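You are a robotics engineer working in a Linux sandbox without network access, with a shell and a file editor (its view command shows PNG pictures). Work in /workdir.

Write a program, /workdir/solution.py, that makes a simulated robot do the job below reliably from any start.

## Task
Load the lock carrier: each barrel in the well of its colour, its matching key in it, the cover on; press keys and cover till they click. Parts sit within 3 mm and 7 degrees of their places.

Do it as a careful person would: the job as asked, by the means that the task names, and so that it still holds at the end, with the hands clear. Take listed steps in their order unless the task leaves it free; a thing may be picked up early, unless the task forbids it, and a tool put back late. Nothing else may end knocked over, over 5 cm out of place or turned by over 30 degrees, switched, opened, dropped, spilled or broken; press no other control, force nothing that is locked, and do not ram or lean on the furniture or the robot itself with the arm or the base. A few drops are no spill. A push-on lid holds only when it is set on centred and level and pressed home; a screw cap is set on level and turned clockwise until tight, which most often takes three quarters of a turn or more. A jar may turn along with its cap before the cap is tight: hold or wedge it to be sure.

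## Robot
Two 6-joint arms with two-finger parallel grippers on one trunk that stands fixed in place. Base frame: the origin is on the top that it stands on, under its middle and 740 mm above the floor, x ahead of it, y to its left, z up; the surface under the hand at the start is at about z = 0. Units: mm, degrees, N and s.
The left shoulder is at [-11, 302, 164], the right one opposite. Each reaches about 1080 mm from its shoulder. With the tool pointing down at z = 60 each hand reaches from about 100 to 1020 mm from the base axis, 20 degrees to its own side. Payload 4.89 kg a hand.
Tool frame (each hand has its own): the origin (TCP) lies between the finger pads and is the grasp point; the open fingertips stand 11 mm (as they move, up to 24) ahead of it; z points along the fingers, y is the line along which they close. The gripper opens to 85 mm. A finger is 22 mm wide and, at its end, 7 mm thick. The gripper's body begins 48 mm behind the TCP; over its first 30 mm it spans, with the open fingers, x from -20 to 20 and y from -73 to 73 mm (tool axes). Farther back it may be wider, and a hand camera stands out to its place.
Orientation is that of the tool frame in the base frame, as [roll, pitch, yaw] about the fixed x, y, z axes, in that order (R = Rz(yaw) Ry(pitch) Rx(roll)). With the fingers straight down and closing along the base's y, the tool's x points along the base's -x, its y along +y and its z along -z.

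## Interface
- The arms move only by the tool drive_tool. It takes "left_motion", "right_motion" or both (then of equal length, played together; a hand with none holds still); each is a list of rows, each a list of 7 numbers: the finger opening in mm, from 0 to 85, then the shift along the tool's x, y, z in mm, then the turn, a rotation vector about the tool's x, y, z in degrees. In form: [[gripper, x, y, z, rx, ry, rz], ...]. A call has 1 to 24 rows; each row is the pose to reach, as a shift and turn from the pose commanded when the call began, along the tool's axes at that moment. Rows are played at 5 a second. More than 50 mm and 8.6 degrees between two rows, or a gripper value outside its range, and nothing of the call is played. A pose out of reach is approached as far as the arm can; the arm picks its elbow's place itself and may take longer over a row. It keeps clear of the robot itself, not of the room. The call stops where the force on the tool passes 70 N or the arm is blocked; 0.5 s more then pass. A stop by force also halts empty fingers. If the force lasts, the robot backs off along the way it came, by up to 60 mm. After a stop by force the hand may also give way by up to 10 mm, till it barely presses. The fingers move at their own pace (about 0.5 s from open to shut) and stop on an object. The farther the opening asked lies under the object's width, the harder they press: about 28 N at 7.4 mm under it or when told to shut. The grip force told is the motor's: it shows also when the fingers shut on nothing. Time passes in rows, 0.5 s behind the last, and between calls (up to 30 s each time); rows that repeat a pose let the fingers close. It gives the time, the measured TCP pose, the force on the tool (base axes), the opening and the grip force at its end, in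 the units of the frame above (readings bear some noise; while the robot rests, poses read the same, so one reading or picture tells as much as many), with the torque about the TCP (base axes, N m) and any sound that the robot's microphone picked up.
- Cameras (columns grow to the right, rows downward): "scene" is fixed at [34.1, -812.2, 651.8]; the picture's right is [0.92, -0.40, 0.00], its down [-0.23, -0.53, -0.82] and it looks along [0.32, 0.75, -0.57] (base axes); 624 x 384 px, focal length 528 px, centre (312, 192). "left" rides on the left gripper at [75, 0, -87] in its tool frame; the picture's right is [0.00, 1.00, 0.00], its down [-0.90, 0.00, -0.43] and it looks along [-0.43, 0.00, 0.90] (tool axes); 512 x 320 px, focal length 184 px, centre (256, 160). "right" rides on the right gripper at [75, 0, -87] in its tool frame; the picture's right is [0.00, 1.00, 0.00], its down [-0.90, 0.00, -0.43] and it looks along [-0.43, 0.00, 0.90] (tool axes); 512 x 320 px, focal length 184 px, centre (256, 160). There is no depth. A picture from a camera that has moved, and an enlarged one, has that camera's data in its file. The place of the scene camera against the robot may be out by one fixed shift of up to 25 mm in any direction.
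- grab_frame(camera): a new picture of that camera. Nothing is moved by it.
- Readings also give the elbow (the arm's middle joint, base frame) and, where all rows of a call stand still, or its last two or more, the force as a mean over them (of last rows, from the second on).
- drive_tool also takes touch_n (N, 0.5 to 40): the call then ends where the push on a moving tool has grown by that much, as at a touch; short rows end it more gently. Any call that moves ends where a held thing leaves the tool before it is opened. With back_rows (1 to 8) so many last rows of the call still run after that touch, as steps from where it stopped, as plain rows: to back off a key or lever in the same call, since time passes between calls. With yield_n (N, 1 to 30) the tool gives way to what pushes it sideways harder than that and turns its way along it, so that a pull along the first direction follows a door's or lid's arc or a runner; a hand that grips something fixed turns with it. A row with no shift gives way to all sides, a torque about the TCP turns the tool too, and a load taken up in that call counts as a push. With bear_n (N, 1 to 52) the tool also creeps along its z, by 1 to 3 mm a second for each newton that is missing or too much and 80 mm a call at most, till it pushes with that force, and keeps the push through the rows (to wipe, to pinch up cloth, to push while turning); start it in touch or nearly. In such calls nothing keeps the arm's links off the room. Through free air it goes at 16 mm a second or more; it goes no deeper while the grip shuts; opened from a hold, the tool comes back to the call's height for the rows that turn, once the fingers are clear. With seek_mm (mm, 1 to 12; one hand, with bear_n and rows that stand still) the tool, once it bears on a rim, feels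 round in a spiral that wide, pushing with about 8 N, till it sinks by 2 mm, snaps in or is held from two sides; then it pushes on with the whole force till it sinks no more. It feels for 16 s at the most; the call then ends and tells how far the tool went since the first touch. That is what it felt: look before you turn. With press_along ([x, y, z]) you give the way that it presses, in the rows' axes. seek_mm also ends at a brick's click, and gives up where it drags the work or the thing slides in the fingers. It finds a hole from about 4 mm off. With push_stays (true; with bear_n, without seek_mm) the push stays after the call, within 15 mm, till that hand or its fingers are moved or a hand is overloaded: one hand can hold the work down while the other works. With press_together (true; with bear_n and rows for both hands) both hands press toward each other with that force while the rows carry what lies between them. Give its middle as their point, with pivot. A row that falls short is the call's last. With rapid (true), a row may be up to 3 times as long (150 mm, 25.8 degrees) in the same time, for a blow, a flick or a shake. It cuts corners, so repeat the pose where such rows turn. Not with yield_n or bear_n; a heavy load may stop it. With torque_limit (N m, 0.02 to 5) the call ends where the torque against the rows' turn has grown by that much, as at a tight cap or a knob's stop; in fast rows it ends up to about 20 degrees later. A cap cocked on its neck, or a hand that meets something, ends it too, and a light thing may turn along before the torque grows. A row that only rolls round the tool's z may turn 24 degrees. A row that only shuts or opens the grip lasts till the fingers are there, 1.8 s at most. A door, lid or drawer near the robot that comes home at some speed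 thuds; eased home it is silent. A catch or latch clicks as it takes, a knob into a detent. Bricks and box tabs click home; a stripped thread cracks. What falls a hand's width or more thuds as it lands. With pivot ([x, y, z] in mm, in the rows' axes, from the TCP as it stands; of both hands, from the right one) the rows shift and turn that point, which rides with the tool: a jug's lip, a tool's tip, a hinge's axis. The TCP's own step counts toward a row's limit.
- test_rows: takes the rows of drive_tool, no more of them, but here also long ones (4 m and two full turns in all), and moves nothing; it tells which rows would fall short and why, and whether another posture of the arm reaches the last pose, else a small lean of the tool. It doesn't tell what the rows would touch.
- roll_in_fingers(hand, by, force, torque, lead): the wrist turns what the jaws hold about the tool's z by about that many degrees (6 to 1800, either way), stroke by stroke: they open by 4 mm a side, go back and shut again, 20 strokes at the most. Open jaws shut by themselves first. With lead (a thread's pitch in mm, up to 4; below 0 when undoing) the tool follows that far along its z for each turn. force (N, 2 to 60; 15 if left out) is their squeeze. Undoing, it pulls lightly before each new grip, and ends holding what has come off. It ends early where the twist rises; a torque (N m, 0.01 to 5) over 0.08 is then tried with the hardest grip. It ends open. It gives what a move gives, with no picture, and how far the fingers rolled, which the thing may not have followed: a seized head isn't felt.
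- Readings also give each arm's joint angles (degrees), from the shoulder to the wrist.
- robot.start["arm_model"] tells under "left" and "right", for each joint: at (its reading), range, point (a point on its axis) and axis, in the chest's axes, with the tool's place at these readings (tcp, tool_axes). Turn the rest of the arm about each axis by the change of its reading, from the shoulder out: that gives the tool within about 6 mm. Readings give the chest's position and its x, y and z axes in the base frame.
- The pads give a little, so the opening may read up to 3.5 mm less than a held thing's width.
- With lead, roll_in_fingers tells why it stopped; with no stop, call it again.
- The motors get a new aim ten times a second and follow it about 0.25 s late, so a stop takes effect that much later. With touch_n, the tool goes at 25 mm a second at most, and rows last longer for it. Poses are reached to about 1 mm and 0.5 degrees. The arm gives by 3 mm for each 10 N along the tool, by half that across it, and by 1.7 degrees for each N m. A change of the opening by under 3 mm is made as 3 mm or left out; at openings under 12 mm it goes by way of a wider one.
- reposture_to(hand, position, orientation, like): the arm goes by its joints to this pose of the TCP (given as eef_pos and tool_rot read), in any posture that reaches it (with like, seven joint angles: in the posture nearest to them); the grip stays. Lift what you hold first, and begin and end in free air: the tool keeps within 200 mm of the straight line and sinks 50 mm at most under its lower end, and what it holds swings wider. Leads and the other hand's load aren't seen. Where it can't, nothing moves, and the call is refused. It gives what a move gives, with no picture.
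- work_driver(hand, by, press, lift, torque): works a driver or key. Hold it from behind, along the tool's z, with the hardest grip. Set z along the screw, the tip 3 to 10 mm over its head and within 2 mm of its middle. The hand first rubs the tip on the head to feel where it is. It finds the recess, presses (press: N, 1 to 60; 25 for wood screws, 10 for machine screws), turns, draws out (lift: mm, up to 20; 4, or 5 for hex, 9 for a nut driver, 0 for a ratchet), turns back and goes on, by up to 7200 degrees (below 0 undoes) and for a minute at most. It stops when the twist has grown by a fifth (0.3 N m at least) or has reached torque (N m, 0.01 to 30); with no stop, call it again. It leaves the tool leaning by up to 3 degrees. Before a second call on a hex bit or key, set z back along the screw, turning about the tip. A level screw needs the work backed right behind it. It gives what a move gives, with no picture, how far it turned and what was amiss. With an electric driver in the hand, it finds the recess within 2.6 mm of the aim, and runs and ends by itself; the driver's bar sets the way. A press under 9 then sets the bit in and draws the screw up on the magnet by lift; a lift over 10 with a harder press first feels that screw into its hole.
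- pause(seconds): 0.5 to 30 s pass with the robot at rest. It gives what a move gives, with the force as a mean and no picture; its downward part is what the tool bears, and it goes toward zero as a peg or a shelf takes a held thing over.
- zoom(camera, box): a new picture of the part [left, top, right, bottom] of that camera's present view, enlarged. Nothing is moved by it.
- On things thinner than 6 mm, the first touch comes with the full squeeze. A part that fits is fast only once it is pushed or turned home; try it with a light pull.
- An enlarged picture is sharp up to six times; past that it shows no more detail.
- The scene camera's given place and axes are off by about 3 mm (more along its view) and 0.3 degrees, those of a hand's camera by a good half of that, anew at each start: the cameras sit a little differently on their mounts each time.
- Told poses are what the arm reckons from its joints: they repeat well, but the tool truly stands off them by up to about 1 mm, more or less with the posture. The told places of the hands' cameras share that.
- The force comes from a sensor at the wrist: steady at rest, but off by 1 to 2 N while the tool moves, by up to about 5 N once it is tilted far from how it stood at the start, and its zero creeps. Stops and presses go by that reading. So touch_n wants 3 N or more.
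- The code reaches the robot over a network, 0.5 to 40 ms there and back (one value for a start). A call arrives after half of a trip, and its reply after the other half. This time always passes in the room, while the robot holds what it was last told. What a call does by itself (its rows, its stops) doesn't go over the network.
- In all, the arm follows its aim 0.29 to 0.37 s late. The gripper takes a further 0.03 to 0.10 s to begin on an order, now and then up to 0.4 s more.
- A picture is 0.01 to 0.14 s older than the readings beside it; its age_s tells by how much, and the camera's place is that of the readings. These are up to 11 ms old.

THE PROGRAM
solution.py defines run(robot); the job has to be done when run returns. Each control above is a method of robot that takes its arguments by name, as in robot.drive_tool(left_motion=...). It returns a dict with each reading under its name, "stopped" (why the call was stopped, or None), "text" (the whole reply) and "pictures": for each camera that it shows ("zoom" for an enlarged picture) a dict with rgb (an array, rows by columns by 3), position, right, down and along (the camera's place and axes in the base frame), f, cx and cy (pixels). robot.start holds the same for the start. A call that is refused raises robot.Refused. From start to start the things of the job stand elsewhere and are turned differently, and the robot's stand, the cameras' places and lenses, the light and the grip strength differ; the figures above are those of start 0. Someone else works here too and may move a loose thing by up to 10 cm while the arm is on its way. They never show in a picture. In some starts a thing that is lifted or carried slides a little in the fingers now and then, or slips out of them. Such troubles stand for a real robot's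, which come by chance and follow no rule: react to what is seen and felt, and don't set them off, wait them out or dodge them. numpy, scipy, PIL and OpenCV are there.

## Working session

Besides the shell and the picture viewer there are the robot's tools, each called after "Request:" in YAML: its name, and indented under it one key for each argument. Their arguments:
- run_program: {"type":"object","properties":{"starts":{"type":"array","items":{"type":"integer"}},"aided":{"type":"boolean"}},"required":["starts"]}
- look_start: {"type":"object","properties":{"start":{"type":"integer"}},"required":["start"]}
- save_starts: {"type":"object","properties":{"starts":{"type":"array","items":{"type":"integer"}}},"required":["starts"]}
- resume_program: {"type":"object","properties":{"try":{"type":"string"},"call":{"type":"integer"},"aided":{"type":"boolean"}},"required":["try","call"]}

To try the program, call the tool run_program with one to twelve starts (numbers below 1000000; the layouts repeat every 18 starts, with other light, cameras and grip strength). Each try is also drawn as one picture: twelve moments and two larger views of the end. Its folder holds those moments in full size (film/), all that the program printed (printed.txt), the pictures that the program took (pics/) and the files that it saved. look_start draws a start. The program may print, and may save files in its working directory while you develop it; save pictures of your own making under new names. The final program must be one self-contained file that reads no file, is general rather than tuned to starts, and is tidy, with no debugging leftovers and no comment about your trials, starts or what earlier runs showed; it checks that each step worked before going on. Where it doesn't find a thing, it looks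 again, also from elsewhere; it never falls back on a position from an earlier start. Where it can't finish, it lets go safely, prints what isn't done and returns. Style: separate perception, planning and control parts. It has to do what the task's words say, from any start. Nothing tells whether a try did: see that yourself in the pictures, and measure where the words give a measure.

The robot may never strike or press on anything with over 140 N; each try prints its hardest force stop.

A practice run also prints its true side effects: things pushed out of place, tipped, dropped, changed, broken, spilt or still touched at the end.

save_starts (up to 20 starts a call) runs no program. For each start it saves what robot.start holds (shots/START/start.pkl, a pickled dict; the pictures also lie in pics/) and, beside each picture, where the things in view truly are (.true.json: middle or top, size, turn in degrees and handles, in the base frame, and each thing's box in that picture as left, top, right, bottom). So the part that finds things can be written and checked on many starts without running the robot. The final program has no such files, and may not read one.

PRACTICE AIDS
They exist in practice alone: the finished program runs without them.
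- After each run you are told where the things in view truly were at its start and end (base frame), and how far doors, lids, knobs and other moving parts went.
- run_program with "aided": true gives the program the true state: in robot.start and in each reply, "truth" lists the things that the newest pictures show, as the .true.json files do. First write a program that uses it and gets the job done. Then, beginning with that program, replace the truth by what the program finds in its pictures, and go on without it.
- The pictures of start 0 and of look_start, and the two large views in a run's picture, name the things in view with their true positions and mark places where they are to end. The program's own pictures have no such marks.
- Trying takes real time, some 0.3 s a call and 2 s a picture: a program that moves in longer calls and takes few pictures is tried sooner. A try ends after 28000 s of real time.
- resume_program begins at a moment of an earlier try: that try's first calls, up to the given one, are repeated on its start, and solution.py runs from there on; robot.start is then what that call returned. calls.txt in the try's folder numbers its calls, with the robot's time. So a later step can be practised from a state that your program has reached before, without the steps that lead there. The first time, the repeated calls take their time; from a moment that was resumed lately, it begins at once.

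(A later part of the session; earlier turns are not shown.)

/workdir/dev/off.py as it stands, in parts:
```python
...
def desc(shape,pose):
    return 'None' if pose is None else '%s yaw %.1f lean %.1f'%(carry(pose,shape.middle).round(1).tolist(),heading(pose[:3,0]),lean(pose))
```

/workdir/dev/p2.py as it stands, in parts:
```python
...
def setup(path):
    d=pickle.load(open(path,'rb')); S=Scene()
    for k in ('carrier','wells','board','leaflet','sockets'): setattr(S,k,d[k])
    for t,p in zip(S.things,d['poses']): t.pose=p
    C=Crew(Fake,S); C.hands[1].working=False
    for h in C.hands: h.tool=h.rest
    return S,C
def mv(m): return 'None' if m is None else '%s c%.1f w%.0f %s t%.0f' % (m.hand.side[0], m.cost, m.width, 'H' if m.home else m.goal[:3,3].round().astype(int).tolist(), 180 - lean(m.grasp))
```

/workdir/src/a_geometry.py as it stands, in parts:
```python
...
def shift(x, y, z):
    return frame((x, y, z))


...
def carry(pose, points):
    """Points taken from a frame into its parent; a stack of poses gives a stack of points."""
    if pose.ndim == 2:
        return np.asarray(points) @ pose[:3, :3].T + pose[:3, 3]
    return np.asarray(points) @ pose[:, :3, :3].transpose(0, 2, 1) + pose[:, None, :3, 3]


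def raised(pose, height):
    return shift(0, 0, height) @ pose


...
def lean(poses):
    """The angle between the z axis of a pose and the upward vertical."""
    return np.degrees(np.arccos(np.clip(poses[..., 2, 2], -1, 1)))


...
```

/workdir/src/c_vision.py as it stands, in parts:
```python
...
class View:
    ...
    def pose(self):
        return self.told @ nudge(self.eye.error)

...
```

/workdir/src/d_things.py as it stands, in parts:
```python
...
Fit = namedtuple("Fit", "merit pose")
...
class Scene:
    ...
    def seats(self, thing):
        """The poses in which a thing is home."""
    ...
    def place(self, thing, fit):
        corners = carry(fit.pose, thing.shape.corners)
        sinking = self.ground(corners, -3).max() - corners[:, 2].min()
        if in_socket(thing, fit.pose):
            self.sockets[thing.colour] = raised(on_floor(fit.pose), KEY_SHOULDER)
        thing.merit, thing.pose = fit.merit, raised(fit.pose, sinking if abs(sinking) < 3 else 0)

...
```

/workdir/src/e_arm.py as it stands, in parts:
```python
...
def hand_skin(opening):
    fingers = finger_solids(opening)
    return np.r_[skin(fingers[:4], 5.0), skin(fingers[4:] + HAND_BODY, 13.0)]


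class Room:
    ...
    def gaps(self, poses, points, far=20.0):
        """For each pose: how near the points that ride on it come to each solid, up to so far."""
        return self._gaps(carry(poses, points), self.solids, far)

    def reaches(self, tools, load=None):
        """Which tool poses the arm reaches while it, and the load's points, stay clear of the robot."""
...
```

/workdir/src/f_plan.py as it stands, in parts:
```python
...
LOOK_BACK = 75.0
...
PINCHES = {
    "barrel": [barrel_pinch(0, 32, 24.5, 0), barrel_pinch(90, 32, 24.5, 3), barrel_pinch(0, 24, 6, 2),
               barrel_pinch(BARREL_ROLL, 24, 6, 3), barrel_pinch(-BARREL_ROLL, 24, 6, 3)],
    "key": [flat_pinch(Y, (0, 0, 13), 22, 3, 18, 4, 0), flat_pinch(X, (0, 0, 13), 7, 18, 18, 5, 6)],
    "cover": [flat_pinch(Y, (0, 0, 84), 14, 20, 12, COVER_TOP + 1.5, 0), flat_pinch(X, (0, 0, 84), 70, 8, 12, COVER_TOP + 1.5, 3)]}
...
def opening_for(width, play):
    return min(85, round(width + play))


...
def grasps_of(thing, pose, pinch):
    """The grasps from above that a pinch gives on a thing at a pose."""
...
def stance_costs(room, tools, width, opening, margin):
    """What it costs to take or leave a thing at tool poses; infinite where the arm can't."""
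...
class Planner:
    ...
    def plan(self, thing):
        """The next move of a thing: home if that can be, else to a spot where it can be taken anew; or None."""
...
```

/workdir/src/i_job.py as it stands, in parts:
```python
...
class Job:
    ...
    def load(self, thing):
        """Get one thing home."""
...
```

```bash
cd /workdir; cat src/h_lookout.py src/i_job.py
```

```text
# ======================================================================================
# Control: looking
# ======================================================================================

# Points of the table to look at from above, and the hand's heading there. The first three cover it.
STATIONS = [(340, -60, 0), (320, 190, 0), (320, -290, 0), (200, 100, 90), (200, -160, -90), (440, 300, 60),
            (440, -350, -60), (430, 0, 180), (280, 330, -60), (280, -380, 60), (300, 0, 90)]


class Lookout:
    """Takes the cameras to where they can see, and keeps the scene up to date."""

    def __init__(self, scene, crew):
        self.scene, self.crew = scene, crew

    def stand(self, hands, point, distance, slant, facing):
        """Bring the camera of one of the hands over a point. Gives that hand, or None."""
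        for hand in hands:
            for tool in self.crew.planner.viewpoints(hand, point, distance, slant, facing)[:3]:
                with contextlib.suppress(Trouble):
                    self.crew.travel(hand, tool, hand.opening if hand.load else 85)
                    return hand
        return None

    def overlook(self, x, y, facing):
        """Look down on a stretch of the table and see to the large things. Gives the hand that looks, or None."""
        scene, hand = self.scene, self.stand(self.crew.by_readiness(), (x, y, 0), 450, 9.5, facing)
        if hand is not None:
            wide = hand.overview(balance=True)
            self.review(wide)
            self.find_carrier(hand, wide)
            if scene.leaflet is None:
                scene.leaflet = search_leaflet(wide)
            if scene.board is None and scene.carrier is not None and hand.eye.calibrated:
                scene.board = search_board(wide, scene.carrier)
        return hand

    def visit(self, x, y, facing):
        """Search a stretch of the table for whatever is missing."""
        hand = self.overlook(x, y, facing)
        for side in (1, -1) if hand else ():
            self.identify(hand, hand.view((x, y, 0) + side * 105 * unit(hand.tool[:3, 0] * (1, 1, 0)), 290))

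    def survey(self):
        """Find the carrier and all the things."""
        for station in STATIONS:
            hand = self.overlook(*station)
            if self.scene.carrier is not None:
                break
        else:
            raise Trouble("the carrier is nowhere to be seen")
        self.calibrate(hand)
        for k, station in enumerate(STATIONS):
            if k < 3 or any(thing.pose is None for thing in self.scene.things):
                self.visit(*station)

    def find(self, thing, near):
        """Find a thing again that was last seen near a point."""
        nearby = [] if near is None else [(*near[:2], facing) for facing in (0, 100, -100)]
        for station in nearby + STATIONS:
            if thing.pose is None:
                self.visit(*station)
        if thing.pose is None:
            raise Trouble("it is nowhere to be seen")

    def find_carrier(self, hand, wide):
        """Search a wide view for the carrier, unless it is where it was."""
        scene = self.scene
        if scene.carrier is not None:
            area, share = paint_share(wide, CARRIER, "label", scene.carrier)
            if area < 1500 or share > 0.35:
                return
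        rough = search_carrier(wide, scene.others())
        if rough is not None:
            close = hand.view(rough[:3, 3], 330)
            carrier = search_carrier(close, scene.others())
            wells = carrier is not None and (scene.wells or read_wells(close, carrier))
            if wells:
                scene.move_carrier(carrier)
                scene.wells = wells

    def review(self, wide):
        """Forget what a wide view shows to have been moved."""
        scene = self.scene
        for thing in scene.things:
            if thing.pose is not None and not thing.seated and is_gone(wide, thing, scene):
                thing.forget()
        if scene.leaflet is not None and leaflet_shows(wide, scene.leaflet) is False:
            moved = search_leaflet(wide)
            scene.leaflet = scene.leaflet if moved is None else moved
        if scene.board is not None:
            area, share = paint_share(wide, BOARD, "dark", scene.board)
            moved = search_board(wide, scene.carrier) if area > 15000 and share < 0.7 else None
            scene.board = scene.board if moved is None else moved

    def identify(self, hand, view):
        """Look closely at each unexplained patch that has the colour of a missing thing."""
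        for colour in ("maroon", *COLOURS):
            things = [thing for thing in self.scene.things if thing.colour == colour and not thing.seated]
            view.blank(colour, self.scene.fixtures(colour))
            for pixel in view.blobs(colour, 35, *things[0].kind.patch)[:10] if things else []:
                if any(thing.merit < SURE_FIT for thing in things) and not self.scene.explains(view, pixel, colour):
                    thing, fit = self.examine(hand, things, view.meet(pixel, 35))
                    if fit.merit > max(FAIR_FIT, thing.merit):
                        self.scene.place(thing, fit)

    def examine(self, hand, things, point):
        """Which of some things of one colour fits best about a point, and that fit."""
        kind, colour = things[0].kind, things[0].colour
        view = hand.view(point, kind.search_span)
        view.blank(colour, self.scene.fixtures(colour))
        pixels = [pixel for pixel in view.blobs(colour, point[2], *kind.patch)
                  if np.linalg.norm(view.meet(pixel, point[2]) - point) < 0.25 * kind.search_span][:3]
        return max(((thing, recognise(view, thing, pixels, self.scene)) for thing in things), key=lambda pair: pair[1].merit)

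    def inspect(self, hand, thing):
        """From just above a thing: measure it, and see that its neighbours are where they were."""
        point = carry(thing.pose, thing.kind.anchor)
        wide = hand.overview()
        self.review(wide)
        self.identify(hand, wide)
        point = point if thing.pose is None else carry(thing.pose, thing.kind.anchor)
        fit = self.examine(hand, [thing], point)[1]
        if fit.merit < FAIR_FIT:
            thing.forget()
            raise Trouble("it is no longer where it was")
        self.scene.place(thing, fit)

    def calibrate(self, hand):
        """Learn how a camera sits on its mount from three views of the carrier."""
        scene = self.scene
        for turn in (0, 25, -25):
            if hand.eye.calibrated:
                return
            views = []
            for facing in (-80, 0, 80):
                if self.stand([hand], scene.carrier[:3, 3], 270, 15, facing + turn):
                    if not views:
                        self.find_carrier(hand, hand.overview(balance=True))
                    views.append(hand.view(scene.carrier[:3, 3], 240))
            if len(views) > 1:
                error, carrier, mismatch = calibrate(views, scene.carrier, scene.others())
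                if mismatch < 0.35:
                    hand.eye.error, hand.eye.calibrated = error, True
                    scene.move_carrier(on_floor(carrier))

    def in_hand(self, hand):
        """Measure how the load lies in the fingers."""
        thing, guess = hand.load, hand.tool @ hand.held
        view = hand.view(carry(guess, thing.kind.held_point), thing.kind.held_span)
        fit = fit_held(view, thing, guess)
        if fit.merit < FAIR_FIT:
            raise Trouble("it does not lie in the fingers as it should")
        hand.held = inverse(view.tool) @ fit.pose

    def follow_carrier(self, hand, point):
        """Measure the carrier round a point, and search for it if it is not where it was."""
        scene, view = self.scene, hand.view(point, 130)
        others = scene.others(hand.load) + ([(hand.load.shape, hand.tool @ hand.held)] if hand.load else [])
        carrier = follow_carrier(view, scene.carrier, others)
        if carrier is None:
            carrier = search_carrier(hand.overview(), others)
        if carrier is None:
            raise Trouble("the carrier is no longer where it was")
        scene.move_carrier(carrier)

    def in_seat(self, hand, thing):
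        """From just above the carrier: measure a thing that has been let go at its seat."""
        scene, view = self.scene, hand.view(carry(thing.pose, thing.kind.anchor), thing.kind.held_span)
        fits = [refit(view, thing, guess, (1, 1, 0.5, 2, 2, 3), scene.screens(thing, guess), alone=False)
                for guess in (thing.pose, scene.seat_near(thing, thing.pose))]
        fit = max(fits, key=lambda option: option.merit)
        if fit.merit < FAIR_FIT:
            thing.forget()
            raise Trouble("it is not seen in its place")
        scene.place(thing, fit)


# ======================================================================================
# Control: taking, placing and pressing
# ======================================================================================

LOW_HOVER, ENTERED = 27.0, 10.0
PRESSES = {"barrel": (10, 18), "key": (14, 24, 34), "cover": (14, 24, 34, 48)}
FINGER_PRESSES = (15, 30, 42, 52)


def backed(tool, distance):
    return tool @ shift(0, 0, -distance)


def is_near(first, second, distance, angle):
    return np.all(np.array(apart(first, second)) < (distance, angle))


class Worker:
    """The skills of the job."""

    def __init__(self, scene, crew, lookout):
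        self.scene, self.crew, self.lookout, self.planner = scene, crew, lookout, crew.planner

    def approach(self, thing):
        """Bring a hand just above a thing, measured from there. Gives the move to make."""
        hand = None
        for _ in range(5):
            move = self.planner.plan(thing)
            if move is None:
                thing.forget()
                raise Trouble("no hand can take it where it is")
            above = backed(thing.pose @ move.grasp, LOOK_BACK)
            if move.hand is hand and is_near(hand.tool, above, 25, 16):
                return move
            hand = move.hand
            self.lookout.calibrate(hand)
            with blamed_on(hand, thing.pose @ move.grasp):
                self.crew.travel(hand, above, opening_for(move.width, TAKING_PLAY))
            self.lookout.inspect(hand, thing)
        raise Trouble("it does not keep still")

    def take(self, thing, move):
        """Grip a thing and lift it clear."""
        hand, tool = move.hand, thing.pose @ move.grasp
        hand.opening = opening = opening_for(move.width, TAKING_PLAY)
        with blamed_on(hand, tool):
            hand.follow([backed(tool, LOOK_BACK), backed(tool, 32)], pace=0.6)
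            blocked = hand.feel(tool, 4.0) and not is_near(hand.tool, tool, 2.5, 3)
            if not blocked:
                hand.grip(0)
            if blocked or abs(hand.width - move.width + 1) > 3:
                hand.grip(opening)
                hand.follow([backed(tool, LOOK_BACK)], pace=0.5)
                raise Trouble("the fingers did not get hold of it")
        hand.load, hand.held = thing, inverse(hand.tool) @ thing.pose
        thing.forget()
        hand.follow([raised(tool, 30)], pace=0.25)
        hand.follow([hoisted(hand.aim, swept(thing.shape, hand.held), CRUISING_HEIGHTS[0])], pace=0.6)
        self.check_grip(hand, move)

    @staticmethod
    def check_grip(hand, move):
        if hand.width < move.width - 4:
            raise Trouble("it slipped out of the fingers")

    def bring(self, hand, move):
        """Carry the load till it hangs over its goal. Gives the move as it then stands."""
        thing = hand.load
        for _ in range(4):
            tool = move.goal @ inverse(hand.held)
            with blamed_on(hand, tool):
                self.crew.travel(hand, hoisted(tool, np.r_[hand_skin(round(move.width)), swept(thing.shape, hand.held)],
                                               CRUISING_HEIGHTS[0]), 0)
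            self.check_grip(hand, move)
            self.lookout.in_hand(hand)
            if move.home:
                self.lookout.follow_carrier(hand, move.goal[:3, 3])
            move = self.planner.onward(hand, move)
            if move is None:
                raise Trouble("it cannot be set down as it lies in the fingers")
            if is_near(tool, move.goal @ inverse(hand.held), 12, 10):
                return move
        raise Trouble("it does not keep still")

    def lower(self, hand, move):
        """Line the load up just over its goal and lower it to a touch. Gives the goal as measured."""
        thing, goal = hand.load, move.goal
        tool = goal @ inverse(hand.held)
        hand.follow([raised(tool, hand.tool[2, 3] - tool[2, 3]), raised(tool, LOW_HOVER + 4)], pace=0.5)
        for _ in range(3):
            self.check_grip(hand, move)
            self.lookout.in_hand(hand)
            if move.home:
                self.lookout.follow_carrier(hand, goal[:3, 3])
                goal = self.scene.seat_near(thing, goal)
            before, tool = tool, goal @ inverse(hand.held)
            if not is_near(before, tool, 14, 20):
                raise Trouble("it or its place has moved")
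            hand.follow([raised(tool, LOW_HOVER)], pace=0.3)
            if is_near(before, tool, 2, 3):
                break
        hand.feel(raised(tool, -3), 4.0)
        self.check_grip(hand, move)
        return goal

    def insert(self, hand, move):
        """Put the load into its seat and press it home."""
        thing, clicks = hand.load, hand.clicks
        for width in (3, 4, 5):
            goal = self.lower(hand, move)

            def height():
                return (hand.tool @ hand.held - goal)[2, 3]

            if height() > ENTERED:
                hand.press(8, seek_mm=width)
            if height() <= ENTERED:
                break
            hand.follow([raised(hand.aim, LOW_HOVER + 4 - height())], pace=0.3)
        else:
            raise Trouble("it does not go in")
        for force in PRESSES[thing.kind.name]:
            if height() > 1.5 if thing.kind is BARRELS else hand.clicks == clicks:
                hand.press(force)
        thing.clicked = hand.clicks > clicks

    def let_go(self, hand, width):
        """Open the fingers and draw them back; the load is then where the hand had it."""
        thing, hand.load = hand.load, None
        thing.pose = hand.tool @ hand.held
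        hand.grip(opening_for(width, LEAVING_PLAY))
        hand.follow([backed(hand.aim, 25)], pace=0.25)
        hand.follow([backed(hand.aim, LOOK_BACK - 25)], pace=0.6)

    def transfer(self, thing):
        """Make one move with a thing. If that fails with the thing in the fingers, it is put back."""
        move = self.approach(thing)
        hand, origin = move.hand, thing.pose
        try:
            self.take(thing, move)
            move = self.bring(hand, move)
            with blamed_on(hand, move.goal @ inverse(hand.held)):
                self.insert(hand, move) if move.home else self.lower(hand, move)
        except Trouble:
            if hand.load:
                self.put_back(hand, move._replace(goal=origin, home=False))
            raise
        self.let_go(hand, move.width)
        if move.home:
            self.lookout.in_seat(hand, thing)

    def put_back(self, hand, move):
        thing = hand.load
        if hand.width < move.width - 4:
            hand.load = None
            return
        tool = move.goal @ inverse(hand.held)
        try:
            self.crew.travel(hand, raised(tool, LOW_HOVER + 20), 0)
            hand.feel(raised(tool, -3), 4.0)
        except Trouble:
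            hand.feel(raised(hand.tool, -hand.tool[2, 3]), 4.0)
        self.let_go(hand, move.width)
        thing.merit = 0.0

    def push(self, thing):
        """Press a thing that sits in its seat home with the shut fingers."""
        top = thing.pose @ shift(0, 0, thing.shape.corners[:, 2].max())
        tools = np.array([on_floor(top) @ shift(0, 0, top[2, 3] + fingertip(0)) @ spin(Z, yaw) @ DOWN @ spin(Y, 0)
                          for yaw in range(0, 360, 90)])
        for hand in self.crew.by_readiness():
            costs = stance_costs(self.planner.room(hand, thing), tools, 0, 0, 1.0)
            if np.isfinite(costs).any():
                break
        else:
            raise Trouble("no hand can press it")
        tool, clicks = tools[costs.argmin()], hand.clicks
        self.crew.travel(hand, backed(tool, 25), 0)
        hand.feel(raised(tool, -8), 4.0)
        for force in FINGER_PRESSES:
            if hand.clicks == clicks:
                hand.press(force)
        thing.clicked = hand.clicks > clicks
        hand.follow([backed(tool, LOOK_BACK)], pace=0.5)
        hand.grip(40)
        self.lookout.in_seat(hand, thing)


# ======================================================================================
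# The job
# ======================================================================================

ATTEMPTS = 9


class Job:
    """Barrels, keys and cover, each in its turn and checked before the next."""

    def __init__(self, robot):
        self.scene = Scene()
        self.crew = Crew(robot, self.scene)
        self.lookout = Lookout(self.scene, self.crew)
        self.worker = Worker(self.scene, self.crew, self.lookout)

    def sits(self, thing, rise):
        """Whether a thing is in its seat, or no more than so much above it."""
        step = offset(self.scene.seat_near(thing, thing.pose), thing.pose)
        return np.hypot(*step[:2]) < 2.7 and -2.5 < step[2] < rise and np.linalg.norm(step[3:]) < 6.5

    def load(self, thing):
        """Get one thing home."""
        last_seen, pushes = None, 0
        for _ in range(ATTEMPTS):
            try:
                if thing.pose is None:
                    self.lookout.find(thing, last_seen)
                if not self.sits(thing, ENTERED):
                    self.worker.transfer(thing)
                elif pushes < 2:
                    pushes += 1
                    self.worker.push(thing)
                thing.seated = self.sits(thing, 2.5) and (thing.kind is BARRELS or thing.clicked or pushes == 2)
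                if thing.seated:
                    return
            except Trouble as trouble:
                print(f"{thing.name}: {trouble}")
                last_seen = self.crew.by_readiness()[0].tool[:3, 3]
        raise Trouble(f"the {thing.name} could not be put in its place")

    def do(self):
        self.crew.rise()
        self.lookout.survey()
        for thing in self.scene.things:
            self.load(thing)

    def finish(self):
        """Take the hands away and tell what is not done."""
        for hand in self.crew.hands:
            with contextlib.suppress(Trouble):
                self.crew.park(hand)
        left = [thing.name for thing in self.scene.things if not thing.seated]
        silent = [thing.name for thing in self.scene.things if thing.seated and thing.kind is not BARRELS and not thing.clicked]
        if left:
            print("Not done:", ", ".join(left))
        if silent:
            print("Pressed home, but no click was heard:", ", ".join(silent))
        if not left and not silent:
            print("The carrier is loaded.")


def run(robot):
    job = Job(robot)
    try:
        job.do()
    except Trouble as trouble:
        print(f"Giving up: {trouble}")
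    finally:
        job.finish()
```

```bash
cd /workdir; cat dev/hook.py dev/p2.py dev/p3.py dev/off.py
```

```text
# ---- development logging ----
import time as _time, pickle as _pickle, traceback as _tb
_LOG = []; _S = dict(calls=0, t=0, truth={}, cpu=_time.process_time())
def _log(*a):
    _LOG.append('[%d t%.0f] ' % (_S['calls'], _S['t']) + ' '.join(str(x) for x in a))
    with open('log.txt', 'a') as f: f.write(_LOG[-1] + '\n')
def _r(v, n=1): return np.round(np.asarray(v, float), n).tolist()
def _d(shape, pose): return 'None' if pose is None else '%s yaw %.0f lean %.0f' % (_r(carry(pose, shape.middle)), heading(pose[:3, 0]), lean(pose))
def _wrap(cls, name, after):
    f = getattr(cls, name)
    def g(self, *a, **k):
        pre = getattr(self, 'aim', None); t0 = _time.process_time()
        r = f(self, *a, **k); _S['dt'] = _time.process_time() - t0; _S['pre'] = pre; after(self, r, *a, **k); return r
    setattr(cls, name, g)
def _mv(m): return 'None' if m is None else '%s cost %.1f w %.0f home %s tilt-in-thing %.0f goal %s tool lean %.0f' % (m.hand.side, m.cost, m.width, m.home, 180 - lean(m.grasp), _r(m.goal[:3, 3], 0), 180 - lean(m.goal @ m.grasp))
_wrap(Planner, 'plan', lambda s, r, th: _log('plan', th.name, _mv(r), 'cpu %.1f' % _S['dt']))
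_wrap(Planner, 'onward', lambda s, r, h, m: _log('  onward', _mv(r)))
_wrap(Scene, 'place', lambda s, r, th, fit: _log('  place', th.name, '%.2f' % fit.merit, _d(th.shape, fit.pose),
      'seat', _r(offset(s.seat_near(th, fit.pose), fit.pose)) if apart(s.seat_near(th, fit.pose), fit.pose)[0] < 20 else '-'))
_wrap(Lookout, 'examine', lambda s, r, h, ths, p: r[1].merit < SURE_FIT and _log('  weak', r[0].name, '%.2f' % r[1].merit, _r(p, 0)))
_wrap(Lookout, 'visit', lambda s, r, *a, **k: _log('visited', a, 'board', _d(BOARD, s.scene.board), 'leaflet', None if s.scene.leaflet is None else _r(s.scene.leaflet[:2, 3], 0), 'missing', [t.name for t in s.scene.things if t.pose is None]))
_wrap(Hand, 'feel', lambda s, r, goal, f: _log('  feel', r, 'off', _r(s.tool[:3, 3] - goal[:3, 3]), 'rot', _r(offset(goal, s.tool)[3:]), 'f', _r(s.force), 'w', s.width, 'clicks', s.clicks))
_wrap(Hand, 'press', lambda s, r, f, **k: _log('  press', f, k, 'moved', _r(s.tool[:3, 3] - _S['pre'][:3, 3]), 'f', _r(s.force), 'clicks', s.clicks))
_wrap(Hand, 'grip', lambda s, r, o: _log('  grip', o, 'w', s.width, 'moved', _r(s.tool[:3, 3] - _S['pre'][:3, 3]), 'f', _r(s.force)))
_mc = Scene.move_carrier
def _move(s, p):
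    if s.carrier is None or apart(s.carrier, p)[0] > 0.8: _log('  carrier', _d(CARRIER, p), '' if s.carrier is None else _r(offset(s.carrier, p)[[0, 1, 5]]))
    _mc(s, p)
Scene.move_carrier = _move
_fh = fit_held
def fit_held(view, thing, guess):
    r = _fh(view, thing, guess); _log('  held', thing.name, '%.2f' % r.merit, _r(offset(guess, r.pose))); return r
_fc = follow_carrier
def follow_carrier(view, guess, others):
    r = _fc(view, guess, others)
    if r is None: _log('  follow_carrier failed')
    return r
_cal = calibrate
def calibrate(*a):
    r = _cal(*a); _log('  calibrate', len(a[0]), _r(r[0], 2), '%.2f' % r[2]); return r
_ig = is_gone
def is_gone(view, thing, scene):
    r = _ig(view, thing, scene)
    if r: _log('  GONE', thing.name, _r(own_areas(view, thing.shape, thing.colour, thing.pose), 0))
    return r
_ti = Trouble.__init__
def _tinit(s, m): _log('TROUBLE', m); _ti(s, m)
Trouble.__init__ = _tinit
def _dump(job, name):
    sc = job.scene
    _pickle.dump(dict(carrier=sc.carrier, wells=sc.wells, board=sc.board, leaflet=sc.leaflet, sockets=sc.sockets, poses=[t.pose for t in sc.things],
                      eyes=[(h.eye.error, h.eye.cast) for h in job.crew.hands]), open(name, 'wb'))
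_wrap(Lookout, 'survey', lambda s, r: _dump(s, 'scene.pkl'))
_run = run
def run(robot):
    class Spy:
        def __getattr__(s, n):
            f = getattr(robot, n)
            if not callable(f) or n == 'Refused': return f
            def g(**k):
                _S['calls'] += 1
                r = f(**k); _S['t'] = r.get('t', _S['t'])
                if r.get('stopped') and 'as much as was asked' not in r['stopped']: _log('  STOPPED', r['stopped'][:150])
                if r.get('heard'): _log('  heard', r['heard'])
                return r
            return g
    try: _run(Spy())
    except Exception: _log(_tb.format_exc()); raise
    print('calls', _S['calls'], 'cpu %.0f' % (_time.process_time() - _S['cpu']))
exec(open('/workdir/dev/off.py').read())
import pickle
class Fake: start=pickle.load(open('/workdir/shots/0/start.pkl','rb'))
def setup(path):
    d=pickle.load(open(path,'rb')); S=Scene()
    for k in ('carrier','wells','board','leaflet','sockets'): setattr(S,k,d[k])
    for t,p in zip(S.things,d['poses']): t.pose=p
    C=Crew(Fake,S); C.hands[1].working=False
    for h in C.hands: h.tool=h.rest
    return S,C
def mv(m): return 'None' if m is None else '%s c%.1f w%.0f %s t%.0f' % (m.hand.side[0], m.cost, m.width, 'H' if m.home else m.goal[:3,3].round().astype(int).tolist(), 180 - lean(m.grasp))
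exec(open('/workdir/dev/p2.py').read())
S,C=setup(sys.argv[1]); k=int(sys.argv[2]); P=C.planner
for t in S.things[:k]: t.pose=S.seats(t)[0]; t.seated=True
t=S.things[k]; print(t.name,desc(t.shape,t.pose),t.pose[:3,:3].round(2).tolist(),'leaflet',S.leaflet[:2,3].round(),heading(S.leaflet[:3,0]).round())
for pinch in PINCHES[t.kind.name]:
    g=grasps_of(t,t.pose,pinch); print('pinch',pinch.axis.round(2),pinch.middle.round(),len(g.tools))
    for h in C.hands:
        room=P.room(h,t); T=t.pose@g.tools
        if len(T): print('   ',h.side,[(int(180-lean(a)),int(180-lean(b)),bool(r),round(float(x)),round(float(c),1)) for a,b,r,x,c in zip(g.tools,T,room.reaches(T),room.gaps(raised(T,2.5),hand_skin(opening_for(g.width,14))).min(1),stance_costs(room,T,g.width,opening_for(g.width,14),3.0))])
print(mv(P.plan(t)))
import sys,time,json,glob,os; sys.path.insert(0,'/workdir/dev')
exec(''.join(open(f).read() for f in sorted(glob.glob('/workdir/src/[a-z]_*.py'))))
from tools import load
from PIL import Image
MOUNT=frame((75,0,-87),np.array([[0,1,0],[-.9026,0,-.4305],[-.4305,0,.9026]]).T)
def mkeye(p):
    e=Eye(p,camera_pose(p)@inverse(MOUNT)); e.balance(p); return e
def draw(view,items,s=1):
    im=(np.clip(view.light,0,1)**(1/2.2)*255).astype('u1'); im=cv2.resize(im,None,fx=s,fy=s,interpolation=cv2.INTER_CUBIC)
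    for shape,pose in items:
        if pose is None: continue
        sh=shape.visible_edges(carry(inverse(pose),view.position))
        P=shape.edge_points[sh]
        if shape is COVER: P=np.r_[P,np.concatenate([np.linspace(a,b,40) for a,b,_,_ in COVER.solids[1].edges()])]
        for u,v in view.project(carry(pose,P))*s:
            if 0<=u<im.shape[1] and 0<=v<im.shape[0]: im[int(v),int(u)]=(255,0,255)
    return im
def tile(ims,cols,path):
    h,w=ims[0].shape[:2]; ims=ims+[np.zeros_like(ims[0])]*(-len(ims)%cols)
    Image.fromarray(np.vstack([np.hstack(ims[k:k+cols]) for k in range(0,len(ims),cols)])).save(path)
def desc(shape,pose):
    return 'None' if pose is None else '%s yaw %.1f lean %.1f'%(carry(pose,shape.middle).round(1).tolist(),heading(pose[:3,0]),lean(pose))
```

```bash
cd /workdir; python dev/p3.py runs/014_start2/scene.pkl 3; cat dev/layouts.json | head -c 1500; ls runs/014_start2 shots/0
```

```text
yellow barrel [469.6, 161.6, 14.2] yaw -83.3 lean 89.5 [[0.12, 0.01, 0.99], [-0.99, -0.02, 0.12], [0.02, -1.0, 0.01]] leaflet [492. -96.] -5.0
pinch [1. 0. 0.] [ 0.  8. 32.] 22
    left [(15, 74, False, -27, inf), (30, 59, False, -13, inf), (45, 44, False, -2, inf), (59, 29, True, 3, inf), (74, 14, True, 19, inf), (89, 1, True, 20, inf), (105, 15, True, 5, inf), (120, 30, True, -8, inf), (135, 45, False, -14, inf), (149, 60, False, -17, inf), (164, 75, False, -18, inf), (164, 75, False, -18, inf), (149, 60, False, -17, inf), (135, 45, False, -14, inf), (120, 30, True, -6, inf), (105, 15, True, 7, inf), (89, 1, True, 20, inf), (74, 14, True, 19, inf), (59, 29, True, 3, inf), (45, 44, False, -2, inf), (30, 59, False, -13, inf), (15, 74, False, -27, inf)]
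    right [(15, 74, False, -27, inf), (30, 59, False, -13, inf), (45, 44, False, -2, inf), (59, 29, False, 3, inf), (74, 14, True, 19, inf), (89, 1, True, 20, inf), (105, 15, True, 5, inf), (120, 30, True, -8, inf), (135, 45, True, -14, inf), (149, 60, False, -17, inf), (164, 75, False, -18, inf), (164, 75, False, -18, inf), (149, 60, False, -17, inf), (135, 45, True, -14, inf), (120, 30, True, -6, inf), (105, 15, True, 7, inf), (89, 1, True, 20, inf), (74, 14, True, 19, inf), (59, 29, False, 3, inf), (45, 44, False, -2, inf), (30, 59, False, -13, inf), (15, 74, False, -27, inf)]
pinch [0. 1. 0.] [ 0.  0. 32.] 0
pinch [1. 0. 0.] [ 0.  8. 24.] 22
    left [(15, 74, False, -17, inf), (30, 59, False, -3, inf), (45, 44, False, -5, inf), (59, 29, True, 14, inf), (74, 14, True, 16, inf), (89, 1, True, 15, inf), (105, 15, True, 1, inf), (120, 30, True, -9, inf), (135, 45, False, -14, inf), (149, 60, False, -17, inf), (164, 75, False, -17, inf), (164, 75, False, -17, inf), (149, 60, False, -17, inf), (135, 45, False, -14, inf), (120, 30, True, -8, inf), (105, 15, True, -2, inf), (89, 1, True, 15, inf), (74, 14, True, 16, inf), (59, 29, True, 14, inf), (45, 44, False, -5, inf), (30, 59, False, -4, inf), (15, 74, False, -17, inf)]
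    right [(15, 74, False, -17, inf), (30, 59, False, -3, inf), (45, 44, False, -5, inf), (59, 29, False, 14, inf), (74, 14, True, 16, inf), (89, 1, True, 15, inf), (105, 15, True, 1, inf), (120, 30, True, -9, inf), (135, 45, True, -14, inf), (149, 60, False, -17, inf), (164, 75, False, -17, inf), (164, 75, False, -17, inf), (149, 60, False, -17, inf), (135, 45, True, -14, inf), (120, 30, True, -8, inf), (105, 15, True, -2, inf), (89, 1, True, 15, inf), (74, 14, True, 16, inf), (59, 29, False, 14, inf), (45, 44, False, -5, inf), (30, 59, False, -4, inf), (15, 74, False, -17, inf)]
pinch [0.18 0.98 0.  ] [ 0. -0. 24.] 0
pinch [ 0.18 -0.98  0.  ] [-0. -0. 24.] 0
None
{"3": {"lock carrier": {"name": "lock carrier", "centre": [233.0, -111.0, 17.0], "size": [250.0, 90.0, 34.0], "yaw": -81.0, "tilt": 0, "foot_top_z": [0.0, 34.0]}, "red lock barrel": {"name": "red lock barrel", "centre": [406.0, -3.0, 21.0], "size": [17.0, 33.0, 41.0], "yaw": 11.0, "tilt": 0, "foot_top_z": [0.0, 41.0], "box": [253, 72, 274, 84]}, "blue lock barrel": {"name": "blue lock barrel", "centre": [377.0, 134.0, 30.0], "size": [17.0, 33.0, 41.0], "yaw": 109.0, "tilt": 0, "foot_top_z": [9.0, 50.0], "box": [340, 45, 363, 71]}, "green lock barrel": {"name": "green lock barrel", "centre": [412.0, 66.0, 30.0], "size": [17.0, 33.0, 41.0], "yaw": -56.0, "tilt": 0, "foot_top_z": [9.0, 50.0], "box": [296, 73, 316, 94]}, "purple lock barrel": {"name": "purple lock barrel", "centre": [309.0, 115.0, 30.0], "size": [17.0, 33.0, 41.0], "yaw": 142.0, "tilt": 0, "foot_top_z": [9.0, 50.0], "box": [334, 0, 366, 18]}, "white lock barrel": {"name": "white lock barrel", "centre": [333.0, 3.0, 21.0], "size": [17.0, 33.0, 41.0], "yaw": -48.0, "tilt": 0, "foot_top_z": [0.0, 41.0], "box": [259, 11, 279, 40]}, "red door key": {"name":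 "red door key", "centre": [339.0, -305.0, 32.0], "size": [7.0, 22.0, 44.0], "yaw": -79.0, "tilt": 0, "foot_top_z": [10.0, 54.0], "box": [35, 15, 63, 37]}, "blue door key": {"name": "blue door key", "centre": [284.0, -316.0, 32.0], "size": [7.0, 22.0, 44.0], "yaw": -79.0, "tilt": 0, "foot_top_z": [10.0, 54.0]}, "green door key": {"name": "green door key", "centre": runs/014_start2:
calls.txt
film
film.png
log.txt
pics
printed.txt
scene.pkl
solution.py

shots/0:
pics
start.pkl
```

```bash
cd /workdir; cat dev/survey.txt 2>/dev/null | head -40; cat survey.txt | head -30
```

```text
== 0 L [474.5, 16.6, 291.2] R [494.5, -464.9, 297.7] cam [  34.1 -812.2  651.8] [ 0.3244  0.753  -0.5725] 527.5 (384, 624, 3) [] 183.5 (320, 512, 3) [0.0, 0.1, 163.8]
   sh [60.0, 420.0, 0.0] [60.0, -420.0, 0.0]
    lock carrier [277.0, -73.0, 17.0] [250.0, 90.0, 34.0] 134.0 0 [0.0, 34.0] 
    red lock barrel [220.0, 118.0, 30.0] [17.0, 33.0, 41.0] 54.0 0 [9.0, 50.0] 
    blue lock barrel [216.0, 170.0, 30.0] [17.0, 33.0, 41.0] 55.0 0 [9.0, 50.0] 
    green lock barrel [350.0, 87.0, 30.0] [17.0, 33.0, 41.0] -159.0 0 [9.0, 50.0] 
    yellow lock barrel [255.0, 223.0, 30.0] [17.0, 33.0, 41.0] -153.0 0 [9.0, 50.0] 
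    purple lock barrel [272.0, 154.0, 30.0] [17.0, 33.0, 41.0] -153.0 0 [9.0, 50.0] 
    white lock barrel [435.0, 149.0, 30.0] [17.0, 33.0, 41.0] 45.0 0 [9.0, 50.0] 
    red door key [308.0, -250.0, 32.0] [7.0, 22.0, 44.0] -77.0 0 [10.0, 54.0] 
    blue door key [253.0, -263.0, 32.0] [7.0, 22.0, 44.0] -77.0 0 [10.0, 54.0] 
    green door key [209.0, -318.0, 32.0] [7.0, 22.0, 44.0] -77.0 0 [10.0, 54.0] 
    yellow door key [318.0, -293.0, 32.0] [7.0, 22.0, 44.0] -77.0 0 [10.0, 54.0] 
    purple door key [199.0, -275.0, 32.0] [7.0, 22.0, 44.0] -77.0 0 [10.0, 54.0] 
    white door key [263.0, -306.0, 32.0] [7.0, 22.0, 44.0] -77.0 0 [10.0, 54.0] 
    clear carrier cover [422.0, 253.0, 37.0] [234.0, 56.0, 93.0] 15.0 90 [9.0, 65.0] 
    lock carrier leaflet [606.0, -113.0, 133.0] [420.0, 193.0, 265.0] -89.0 0 [0.0, 265.0] 
    barrel board [330.0, 173.0, 5.0] [190.0, 250.0, 9.0] -91.0 0 [0.0, 9.0] 
== 1 L [561.2, -1.6, 312.1] R [532.2, -516.4, 246.4] cam [-96.9  23.4 816.6] [ 0.3612  0.1338 -0.9229] 287.7 (384, 624, 3) ['head pan, tilt'] 183.5 (320, 512, 3) [-0.0, -0.0, 164.0]
   sh [60.0, 420.0, 0.0] [60.0, -420.0, 0.0]
    lock carrier [171.0, -115.0, 17.0] [250.0, 90.0, 34.0] 1.0 0 [0.0, 34.0] 
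    red lock barrel [290.0, 44.0, 21.0] [17.0, 33.0, 41.0] 33.0 0 [0.0, 41.0] 
    blue lock barrel [138.0, 185.0, 30.0] [17.0, 33.0, 41.0] -91.0 0 [9.0, 50.0] 
    green lock barrel [193.0, 192.0, 30.0] [17.0, 33.0, 41.0] -64.0 0 [9.0, 50.0] 
    yellow lock barrel [347.0, 51.0, 21.0] [17.0, 33.0, 41.0] -63.0 0 [0.0, 41.0] 
    purple lock barrel [308.0, 159.0, 30.0] [17.0, 33.0, 41.0] -81.0 0 [9.0, 50.0] 
    white lock barrel [362.0, 147.0, 30.0] [17.0, 33.0, 41.0] 15.0 0 [9.0, 50.0] 
    red door key [275.0, -229.0, 32.0] [7.0, 22.0, 44.0] -71.0 0 [10.0, 54.0] 
    blue door key [222.0, -247.0, 32.0] [7.0, 22.0, 44.0] -71.0 0 [10.0, 54.0] 
    yellow door key [289.0, -270.0, 32.0] [7.0, 22.0, 44.0] -71.0 0 [10.0, 54.0] 
```

```bash
cd /workdir; cat > dev/p4.py <<'E'
exec(open('/workdir/dev/p2.py').read())
S,C=setup(sys.argv[1]); k=int(sys.argv[2]); P=C.planner
for t in S.things[:k]: t.pose=S.seats(t)[0]; t.seated=True
t=S.things[k]; S.place(t,Fit(1,t.pose)); print(t.name,desc(t.shape,t.pose))
for pinch in PINCHES[t.kind.name]:
    g=grasps_of(t,t.pose,pinch); print('pinch',pinch.axis.round(2),pinch.middle.round(),len(g.tools))
    for h in C.hands:
        room=P.room(h,t); T=t.pose@g.tools; op=opening_for(g.width,14)
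        for a,b in zip(g.tools,T):
            b=b[None]
            r=[bool(room.reaches(p)[0]) for p in (b,b@shift(0,0,-LOOK_BACK),raised(b,90))]
            if not r[0]: continue
            st=[(b@shift(0,0,-k),op) for k in (0,15,40,LOOK_BACK)]+[(raised(b,u),round(g.width)) for u in (0,20,50)]
            print('  ',h.side,'tilt',int(180-lean(a)),'lean',int(180-lean(b[0])),r,[round(float(room.gaps(raised(p,2.5),hand_skin(o)).min())) for p,o in st],[round(float(carry(p,hand_skin(o))[...,2].min()),1) for p,o in st][::4], stance_costs(room,b,g.width,op,3.0).round(1))
print(mv(P.plan(t)))
E
python dev/p4.py runs/014_start2/scene.pkl 3
```

```text
yellow barrel [469.6, 161.6, 16.7] yaw -83.3 lean 89.5
pinch [1. 0. 0.] [ 0.  8. 32.] 22
   left tilt 59 lean 29 [True, False, True] [4, 4, 5, 6, 4, 14, 20] [1.8, 1.2] [inf]
   left tilt 74 lean 14 [True, True, True] [20, 20, 20, 20, 20, 20, 20] [1.8, 1.2] [0.8]
   left tilt 89 lean 1 [True, True, True] [20, 20, 20, 20, 20, 20, 20] [2.1, 1.4] [0.1]
   left tilt 105 lean 15 [True, True, True] [5, 6, 7, 20, 7, 10, 18] [1.8, 1.2] [2.3]
   left tilt 120 lean 30 [True, True, True] [-7, -5, 2, 20, -7, -1, 11] [1.8, 1.2] [inf]
   left tilt 120 lean 30 [True, True, True] [-6, -2, 2, 20, -4, 5, 11] [1.8, 1.2] [inf]
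   left tilt 105 lean 15 [True, True, True] [8, 7, 7, 20, 8, 10, 18] [1.8, 1.2] [2.]
   left tilt 89 lean 1 [True, True, True] [20, 20, 20, 20, 20, 20, 20] [2.1, 1.4] [0.1]
   left tilt 74 lean 14 [True, True, True] [20, 20, 20, 20, 20, 20, 20] [1.8, 1.2] [0.7]
   left tilt 59 lean 29 [True, False, True] [4, 4, 5, 6, 4, 14, 20] [1.8, 1.2] [inf]
   right tilt 74 lean 14 [True, True, True] [20, 20, 20, 20, 20, 20, 20] [1.8, 1.2] [0.8]
   right tilt 89 lean 1 [True, True, True] [20, 20, 20, 20, 20, 20, 20] [2.1, 1.4] [0.1]
   right tilt 105 lean 15 [True, True, True] [5, 6, 7, 20, 7, 10, 18] [1.8, 1.2] [2.3]
   right tilt 120 lean 30 [True, True, True] [-7, -5, 2, 20, -7, -1, 11] [1.8, 1.2] [inf]
   right tilt 135 lean 45 [True, True, True] [-12, -10, -4, 6, -12, -1, 10] [1.6, 1.2] [inf]
   right tilt 135 lean 45 [True, True, True] [-15, -8, -1, 6, -13, -5, 9] [1.6, 1.2] [inf]
   right tilt 120 lean 30 [True, True, True] [-6, -2, 2, 20, -4, 5, 11] [1.8, 1.2] [inf]
   right tilt 105 lean 15 [True, True, True] [8, 7, 7, 20, 8, 10, 18] [1.8, 1.2] [2.]
   right tilt 89 lean 1 [True, True, True] [20, 20, 20, 20, 20, 20, 20] [2.1, 1.4] [0.1]
   right tilt 74 lean 14 [True, True, True] [20, 20, 20, 20, 20, 20, 20] [1.8, 1.2] [0.7]
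pinch [0. 1. 0.] [ 0.  0. 32.] 0
pinch [1. 0. 0.] [ 0.  8. 24.] 22
   left tilt 59 lean 29 [True, False, True] [16, 16, 16, 17, 15, 20, 20] [1.8, 1.2] [inf]
   left tilt 74 lean 14 [True, True, True] [16, 20, 20, 20, 16, 19, 20] [1.8, 1.2] [0.8]
   left tilt 89 lean 1 [True, True, True] [15, 14, 17, 20, 15, 15, 20] [2.0, 1.3] [0.1]
   left tilt 105 lean 15 [True, True, True] [1, 2, 5, 20, 1, 7, 18] [1.8, 1.2] [inf]
   left tilt 120 lean 30 [True, True, True] [-7, -5, 2, 20, -7, -1, 11] [1.8, 1.2] [inf]
   left tilt 120 lean 30 [True, True, True] [-8, -2, 2, 20, -5, 3, 11] [1.8, 1.2] [inf]
   left tilt 105 lean 15 [True, True, True] [-2, 0, 6, 20, -1, 5, 15] [1.8, 1.2] [inf]
   left tilt 89 lean 1 [True, True, True] [15, 14, 17, 20, 15, 15, 19] [2.0, 1.3] [0.1]
   left tilt 74 lean 14 [True, True, True] [16, 20, 20, 20, 16, 20, 20] [1.8, 1.2] [0.7]
   left tilt 59 lean 29 [True, False, True] [16, 16, 16, 17, 15, 20, 20] [1.8, 1.2] [inf]
   right tilt 74 lean 14 [True, True, True] [16, 20, 20, 20, 16, 19, 20] [1.8, 1.2] [0.8]
   right tilt 89 lean 1 [True, True, True] [15, 14, 17, 20, 15, 15, 20] [2.0, 1.3] [0.1]
   right tilt 105 lean 15 [True, True, True] [1, 2, 5, 20, 1, 7, 18] [1.8, 1.2] [inf]
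   right tilt 120 lean 30 [True, True, True] [-7, -5, 2, 20, -7, -1, 11] [1.8, 1.2] [inf]
   right tilt 135 lean 45 [True, True, True] [-12, -10, -4, 6, -12, -1, 10] [1.6, 1.2] [inf]
   right tilt 135 lean 45 [True, True, True] [-14, -8, -1, 6, -13, -4, 9] [1.6, 1.2] [inf]
   right tilt 120 lean 30 [True, True, True] [-8, -2, 2, 20, -5, 3, 11] [1.8, 1.2] [inf]
   right tilt 105 lean 15 [True, True, True] [-2, 0, 6, 20, -1, 5, 15] [1.8, 1.2] [inf]
   right tilt 89 lean 1 [True, True, True] [15, 14, 17, 20, 15, 15, 19] [2.0, 1.3] [0.1]
   right tilt 74 lean 14 [True, True, True] [16, 20, 20, 20, 16, 20, 20] [1.8, 1.2] [0.7]
pinch [0.18 0.98 0.  ] [ 0. -0. 24.] 0
pinch [ 0.18 -0.98  0.  ] [-0. -0. 24.] 0
None
```

```bash
cd /workdir; python dev/p4.py runs/014_start0/scene.pkl 12; python - <<'E'
import json
L=json.load(open('/workdir/dev/layouts.json'))
for k in sorted(L,key=int):
    d=L[k]; c=d.get('lock carrier'); cv=d.get('clear carrier cover')
    print(k,'carr',c and (c['centre'][:2],c['yaw']),'cover',cv and (cv['centre'],cv['yaw'],cv['tilt']),'lying',[(n.split()[0],[int(x) for x in v['centre']],v['tilt']) for n,v in d.items() if 'lock barrel' in n and v['tilt']>5], 'keys tilt',[n for n,v in d.items() if 'key' in n and v['tilt']>5])
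E
```

```text
cover [419.8, 252.9, 37.0] yaw 14.3 lean 90.0
pinch [0. 1. 0.] [ 0.  0. 84.] 0
pinch [1. 0. 0.] [ 0.  0. 84.] 12
   left tilt 89 lean 0 [True, True, True] [20, 20, 20, 20, 20, 20, 20] [35.0, 30.0] [0.]
   left tilt 74 lean 15 [True, True, True] [20, 20, 20, 20, 20, 20, 20] [32.2, 27.4] [0.8]
   left tilt 59 lean 30 [True, True, True] [20, 20, 20, 20, 19, 20, 20] [29.8, 25.4] [1.5]
   left tilt 45 lean 45 [True, True, True] [20, 20, 20, 20, 18, 20, 20] [27.8, 24.3] [2.3]
   left tilt 29 lean 60 [True, True, True] [20, 20, 20, 20, 17, 20, 20] [26.5, 24.0] [3.]
   left tilt 14 lean 75 [True, False, True] [0, 3, 10, 4, 0, 20, 20] [6.0, 6.0] [inf]
   left tilt 14 lean 75 [True, False, True] [-4, 0, 9, 4, -4, -3, 14] [-29.5, -29.5] [inf]
   left tilt 29 lean 60 [True, True, True] [-1, 7, 19, 20, -1, 19, 20] [6.0, 6.0] [inf]
   left tilt 45 lean 45 [True, True, True] [20, 20, 20, 20, 18, 20, 20] [27.8, 24.3] [7.4]
   left tilt 59 lean 30 [True, True, True] [20, 20, 20, 20, 19, 20, 20] [29.8, 25.4] [4.1]
   left tilt 74 lean 15 [True, True, True] [20, 20, 20, 20, 20, 20, 20] [32.2, 27.4] [0.9]
   left tilt 89 lean 0 [True, True, True] [20, 20, 20, 20, 20, 20, 20] [35.0, 30.0] [0.]
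   right tilt 89 lean 0 [True, True, True] [20, 20, 20, 20, 20, 20, 20] [35.0, 30.0] [0.]
   right tilt 74 lean 15 [True, True, True] [20, 20, 20, 20, 20, 20, 20] [32.2, 27.4] [0.8]
   right tilt 59 lean 30 [True, True, True] [20, 20, 20, 20, 19, 20, 20] [29.8, 25.4] [1.5]
   right tilt 45 lean 45 [True, True, True] [20, 20, 20, 20, 18, 20, 20] [27.8, 24.3] [2.3]
   right tilt 29 lean 60 [True, True, True] [20, 20, 20, 20, 17, 20, 20] [26.5, 24.0] [3.]
   right tilt 29 lean 60 [True, True, True] [-1, 7, 19, 20, -1, 19, 20] [6.0, 6.0] [inf]
   right tilt 45 lean 45 [True, True, True] [20, 20, 20, 20, 18, 20, 20] [27.8, 24.3] [7.4]
   right tilt 59 lean 30 [True, True, True] [20, 20, 20, 20, 19, 20, 20] [29.8, 25.4] [4.1]
   right tilt 74 lean 15 [True, True, True] [20, 20, 20, 20, 20, 20, 20] [32.2, 27.4] [0.9]
   right tilt 89 lean 0 [True, True, True] [20, 20, 20, 20, 20, 20, 20] [35.0, 30.0] [0.]
l c10.9 w70 [420, 330, 0] t90
0 carr ([277.0, -73.0], 134.0) cover ([422.0, 253.0, 37.0], 15.0, 90) lying [] keys tilt []
1 carr ([171.0, -115.0], 1.0) cover ([318.0, 297.0, 37.0], 27.0, 90) lying [] keys tilt []
2 carr ([243.0, -145.0], 169.0) cover ([310.0, 227.0, 56.0], 5.0, 0) lying [('yellow', [467, 163, 16], 90)] keys tilt []
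3 carr ([233.0, -111.0], -81.0) cover ([193.0, 215.0, 37.0], -14.0, 90) lying [] keys tilt []
4 carr ([335.0, -123.0], 40.0) cover ([364.0, 227.0, 37.0], -3.0, 90) lying [('yellow', [439, 51, 7], 90)] keys tilt []
5 carr ([276.0, 36.0], -164.0) cover ([382.0, 311.0, 37.0], 169.0, 90) lying [('blue', [265, 114, 7], 90), ('purple', [122, 158, 7], 90)] keys tilt []
6 carr ([258.0, -127.0], -170.0) cover ([264.0, 226.0, 37.0], 16.0, 90) lying [('red', [169, 103, 7], 90)] keys tilt []
7 carr ([289.0, -143.0], 169.0) cover ([328.0, 196.0, 37.0], -12.0, 90) lying [('blue', [459, 27, 7], 90), ('white', [276, 15, 7], 90)] keys tilt []
8 carr ([268.0, -16.0], 26.0) cover ([384.0, 321.0, 37.0], -178.0, 90) lying [] keys tilt []
9 carr ([233.0, -114.0], 11.0) cover ([309.0, 234.0, 37.0], -9.0, 90) lying [('red', [180, 31, 7], 90), ('yellow', [279, 26, 7], 90)] keys tilt []
10 carr ([281.0, -145.0], -159.0) cover ([277.0, 208.0, 56.0], 20.0, 0) lying [] keys tilt []
11 carr ([272.0, -95.0], -29.0) cover ([168.0, 276.0, 37.0], -176.0, 90) lying [] keys tilt []
12 carr ([204.0, -127.0], -152.0) cover ([290.0, 242.0, 37.0], 178.0, 90) lying [] keys tilt []
13 carr ([319.0, -83.0], -8.0) cover ([302.0, 219.0, 37.0], -11.0, 90) lying [] keys tilt []
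14 carr ([277.0, -119.0], -134.0) cover ([339.0, 228.0, 37.0], -163.0, 90) lying [('blue', [166, 149, 7], 90), ('purple', [165, 83, 7], 90)] keys tilt []
15 carr ([219.0, -9.0], -139.0) cover ([287.0, 332.0, 37.0], 0.0, 90) lying [('red', [171, 185, 7], 90), ('yellow', [347, 107, 7], 90)] keys tilt []
16 carr ([246.0, -102.0], 136.0) cover ([304.0, 216.0, 37.0], 6.0, 90) lying [('blue', [386, 17, 7], 90), ('purple', [174, 142, 7], 90)] keys tilt []
17 carr ([247.0, -103.0], 5.0) cover ([407.0, 212.0, 37.0], 175.0, 90) lying [('yellow', [159, 182, 7], 90), ('purple', [231, 18, 7], 90)] keys tilt []
```

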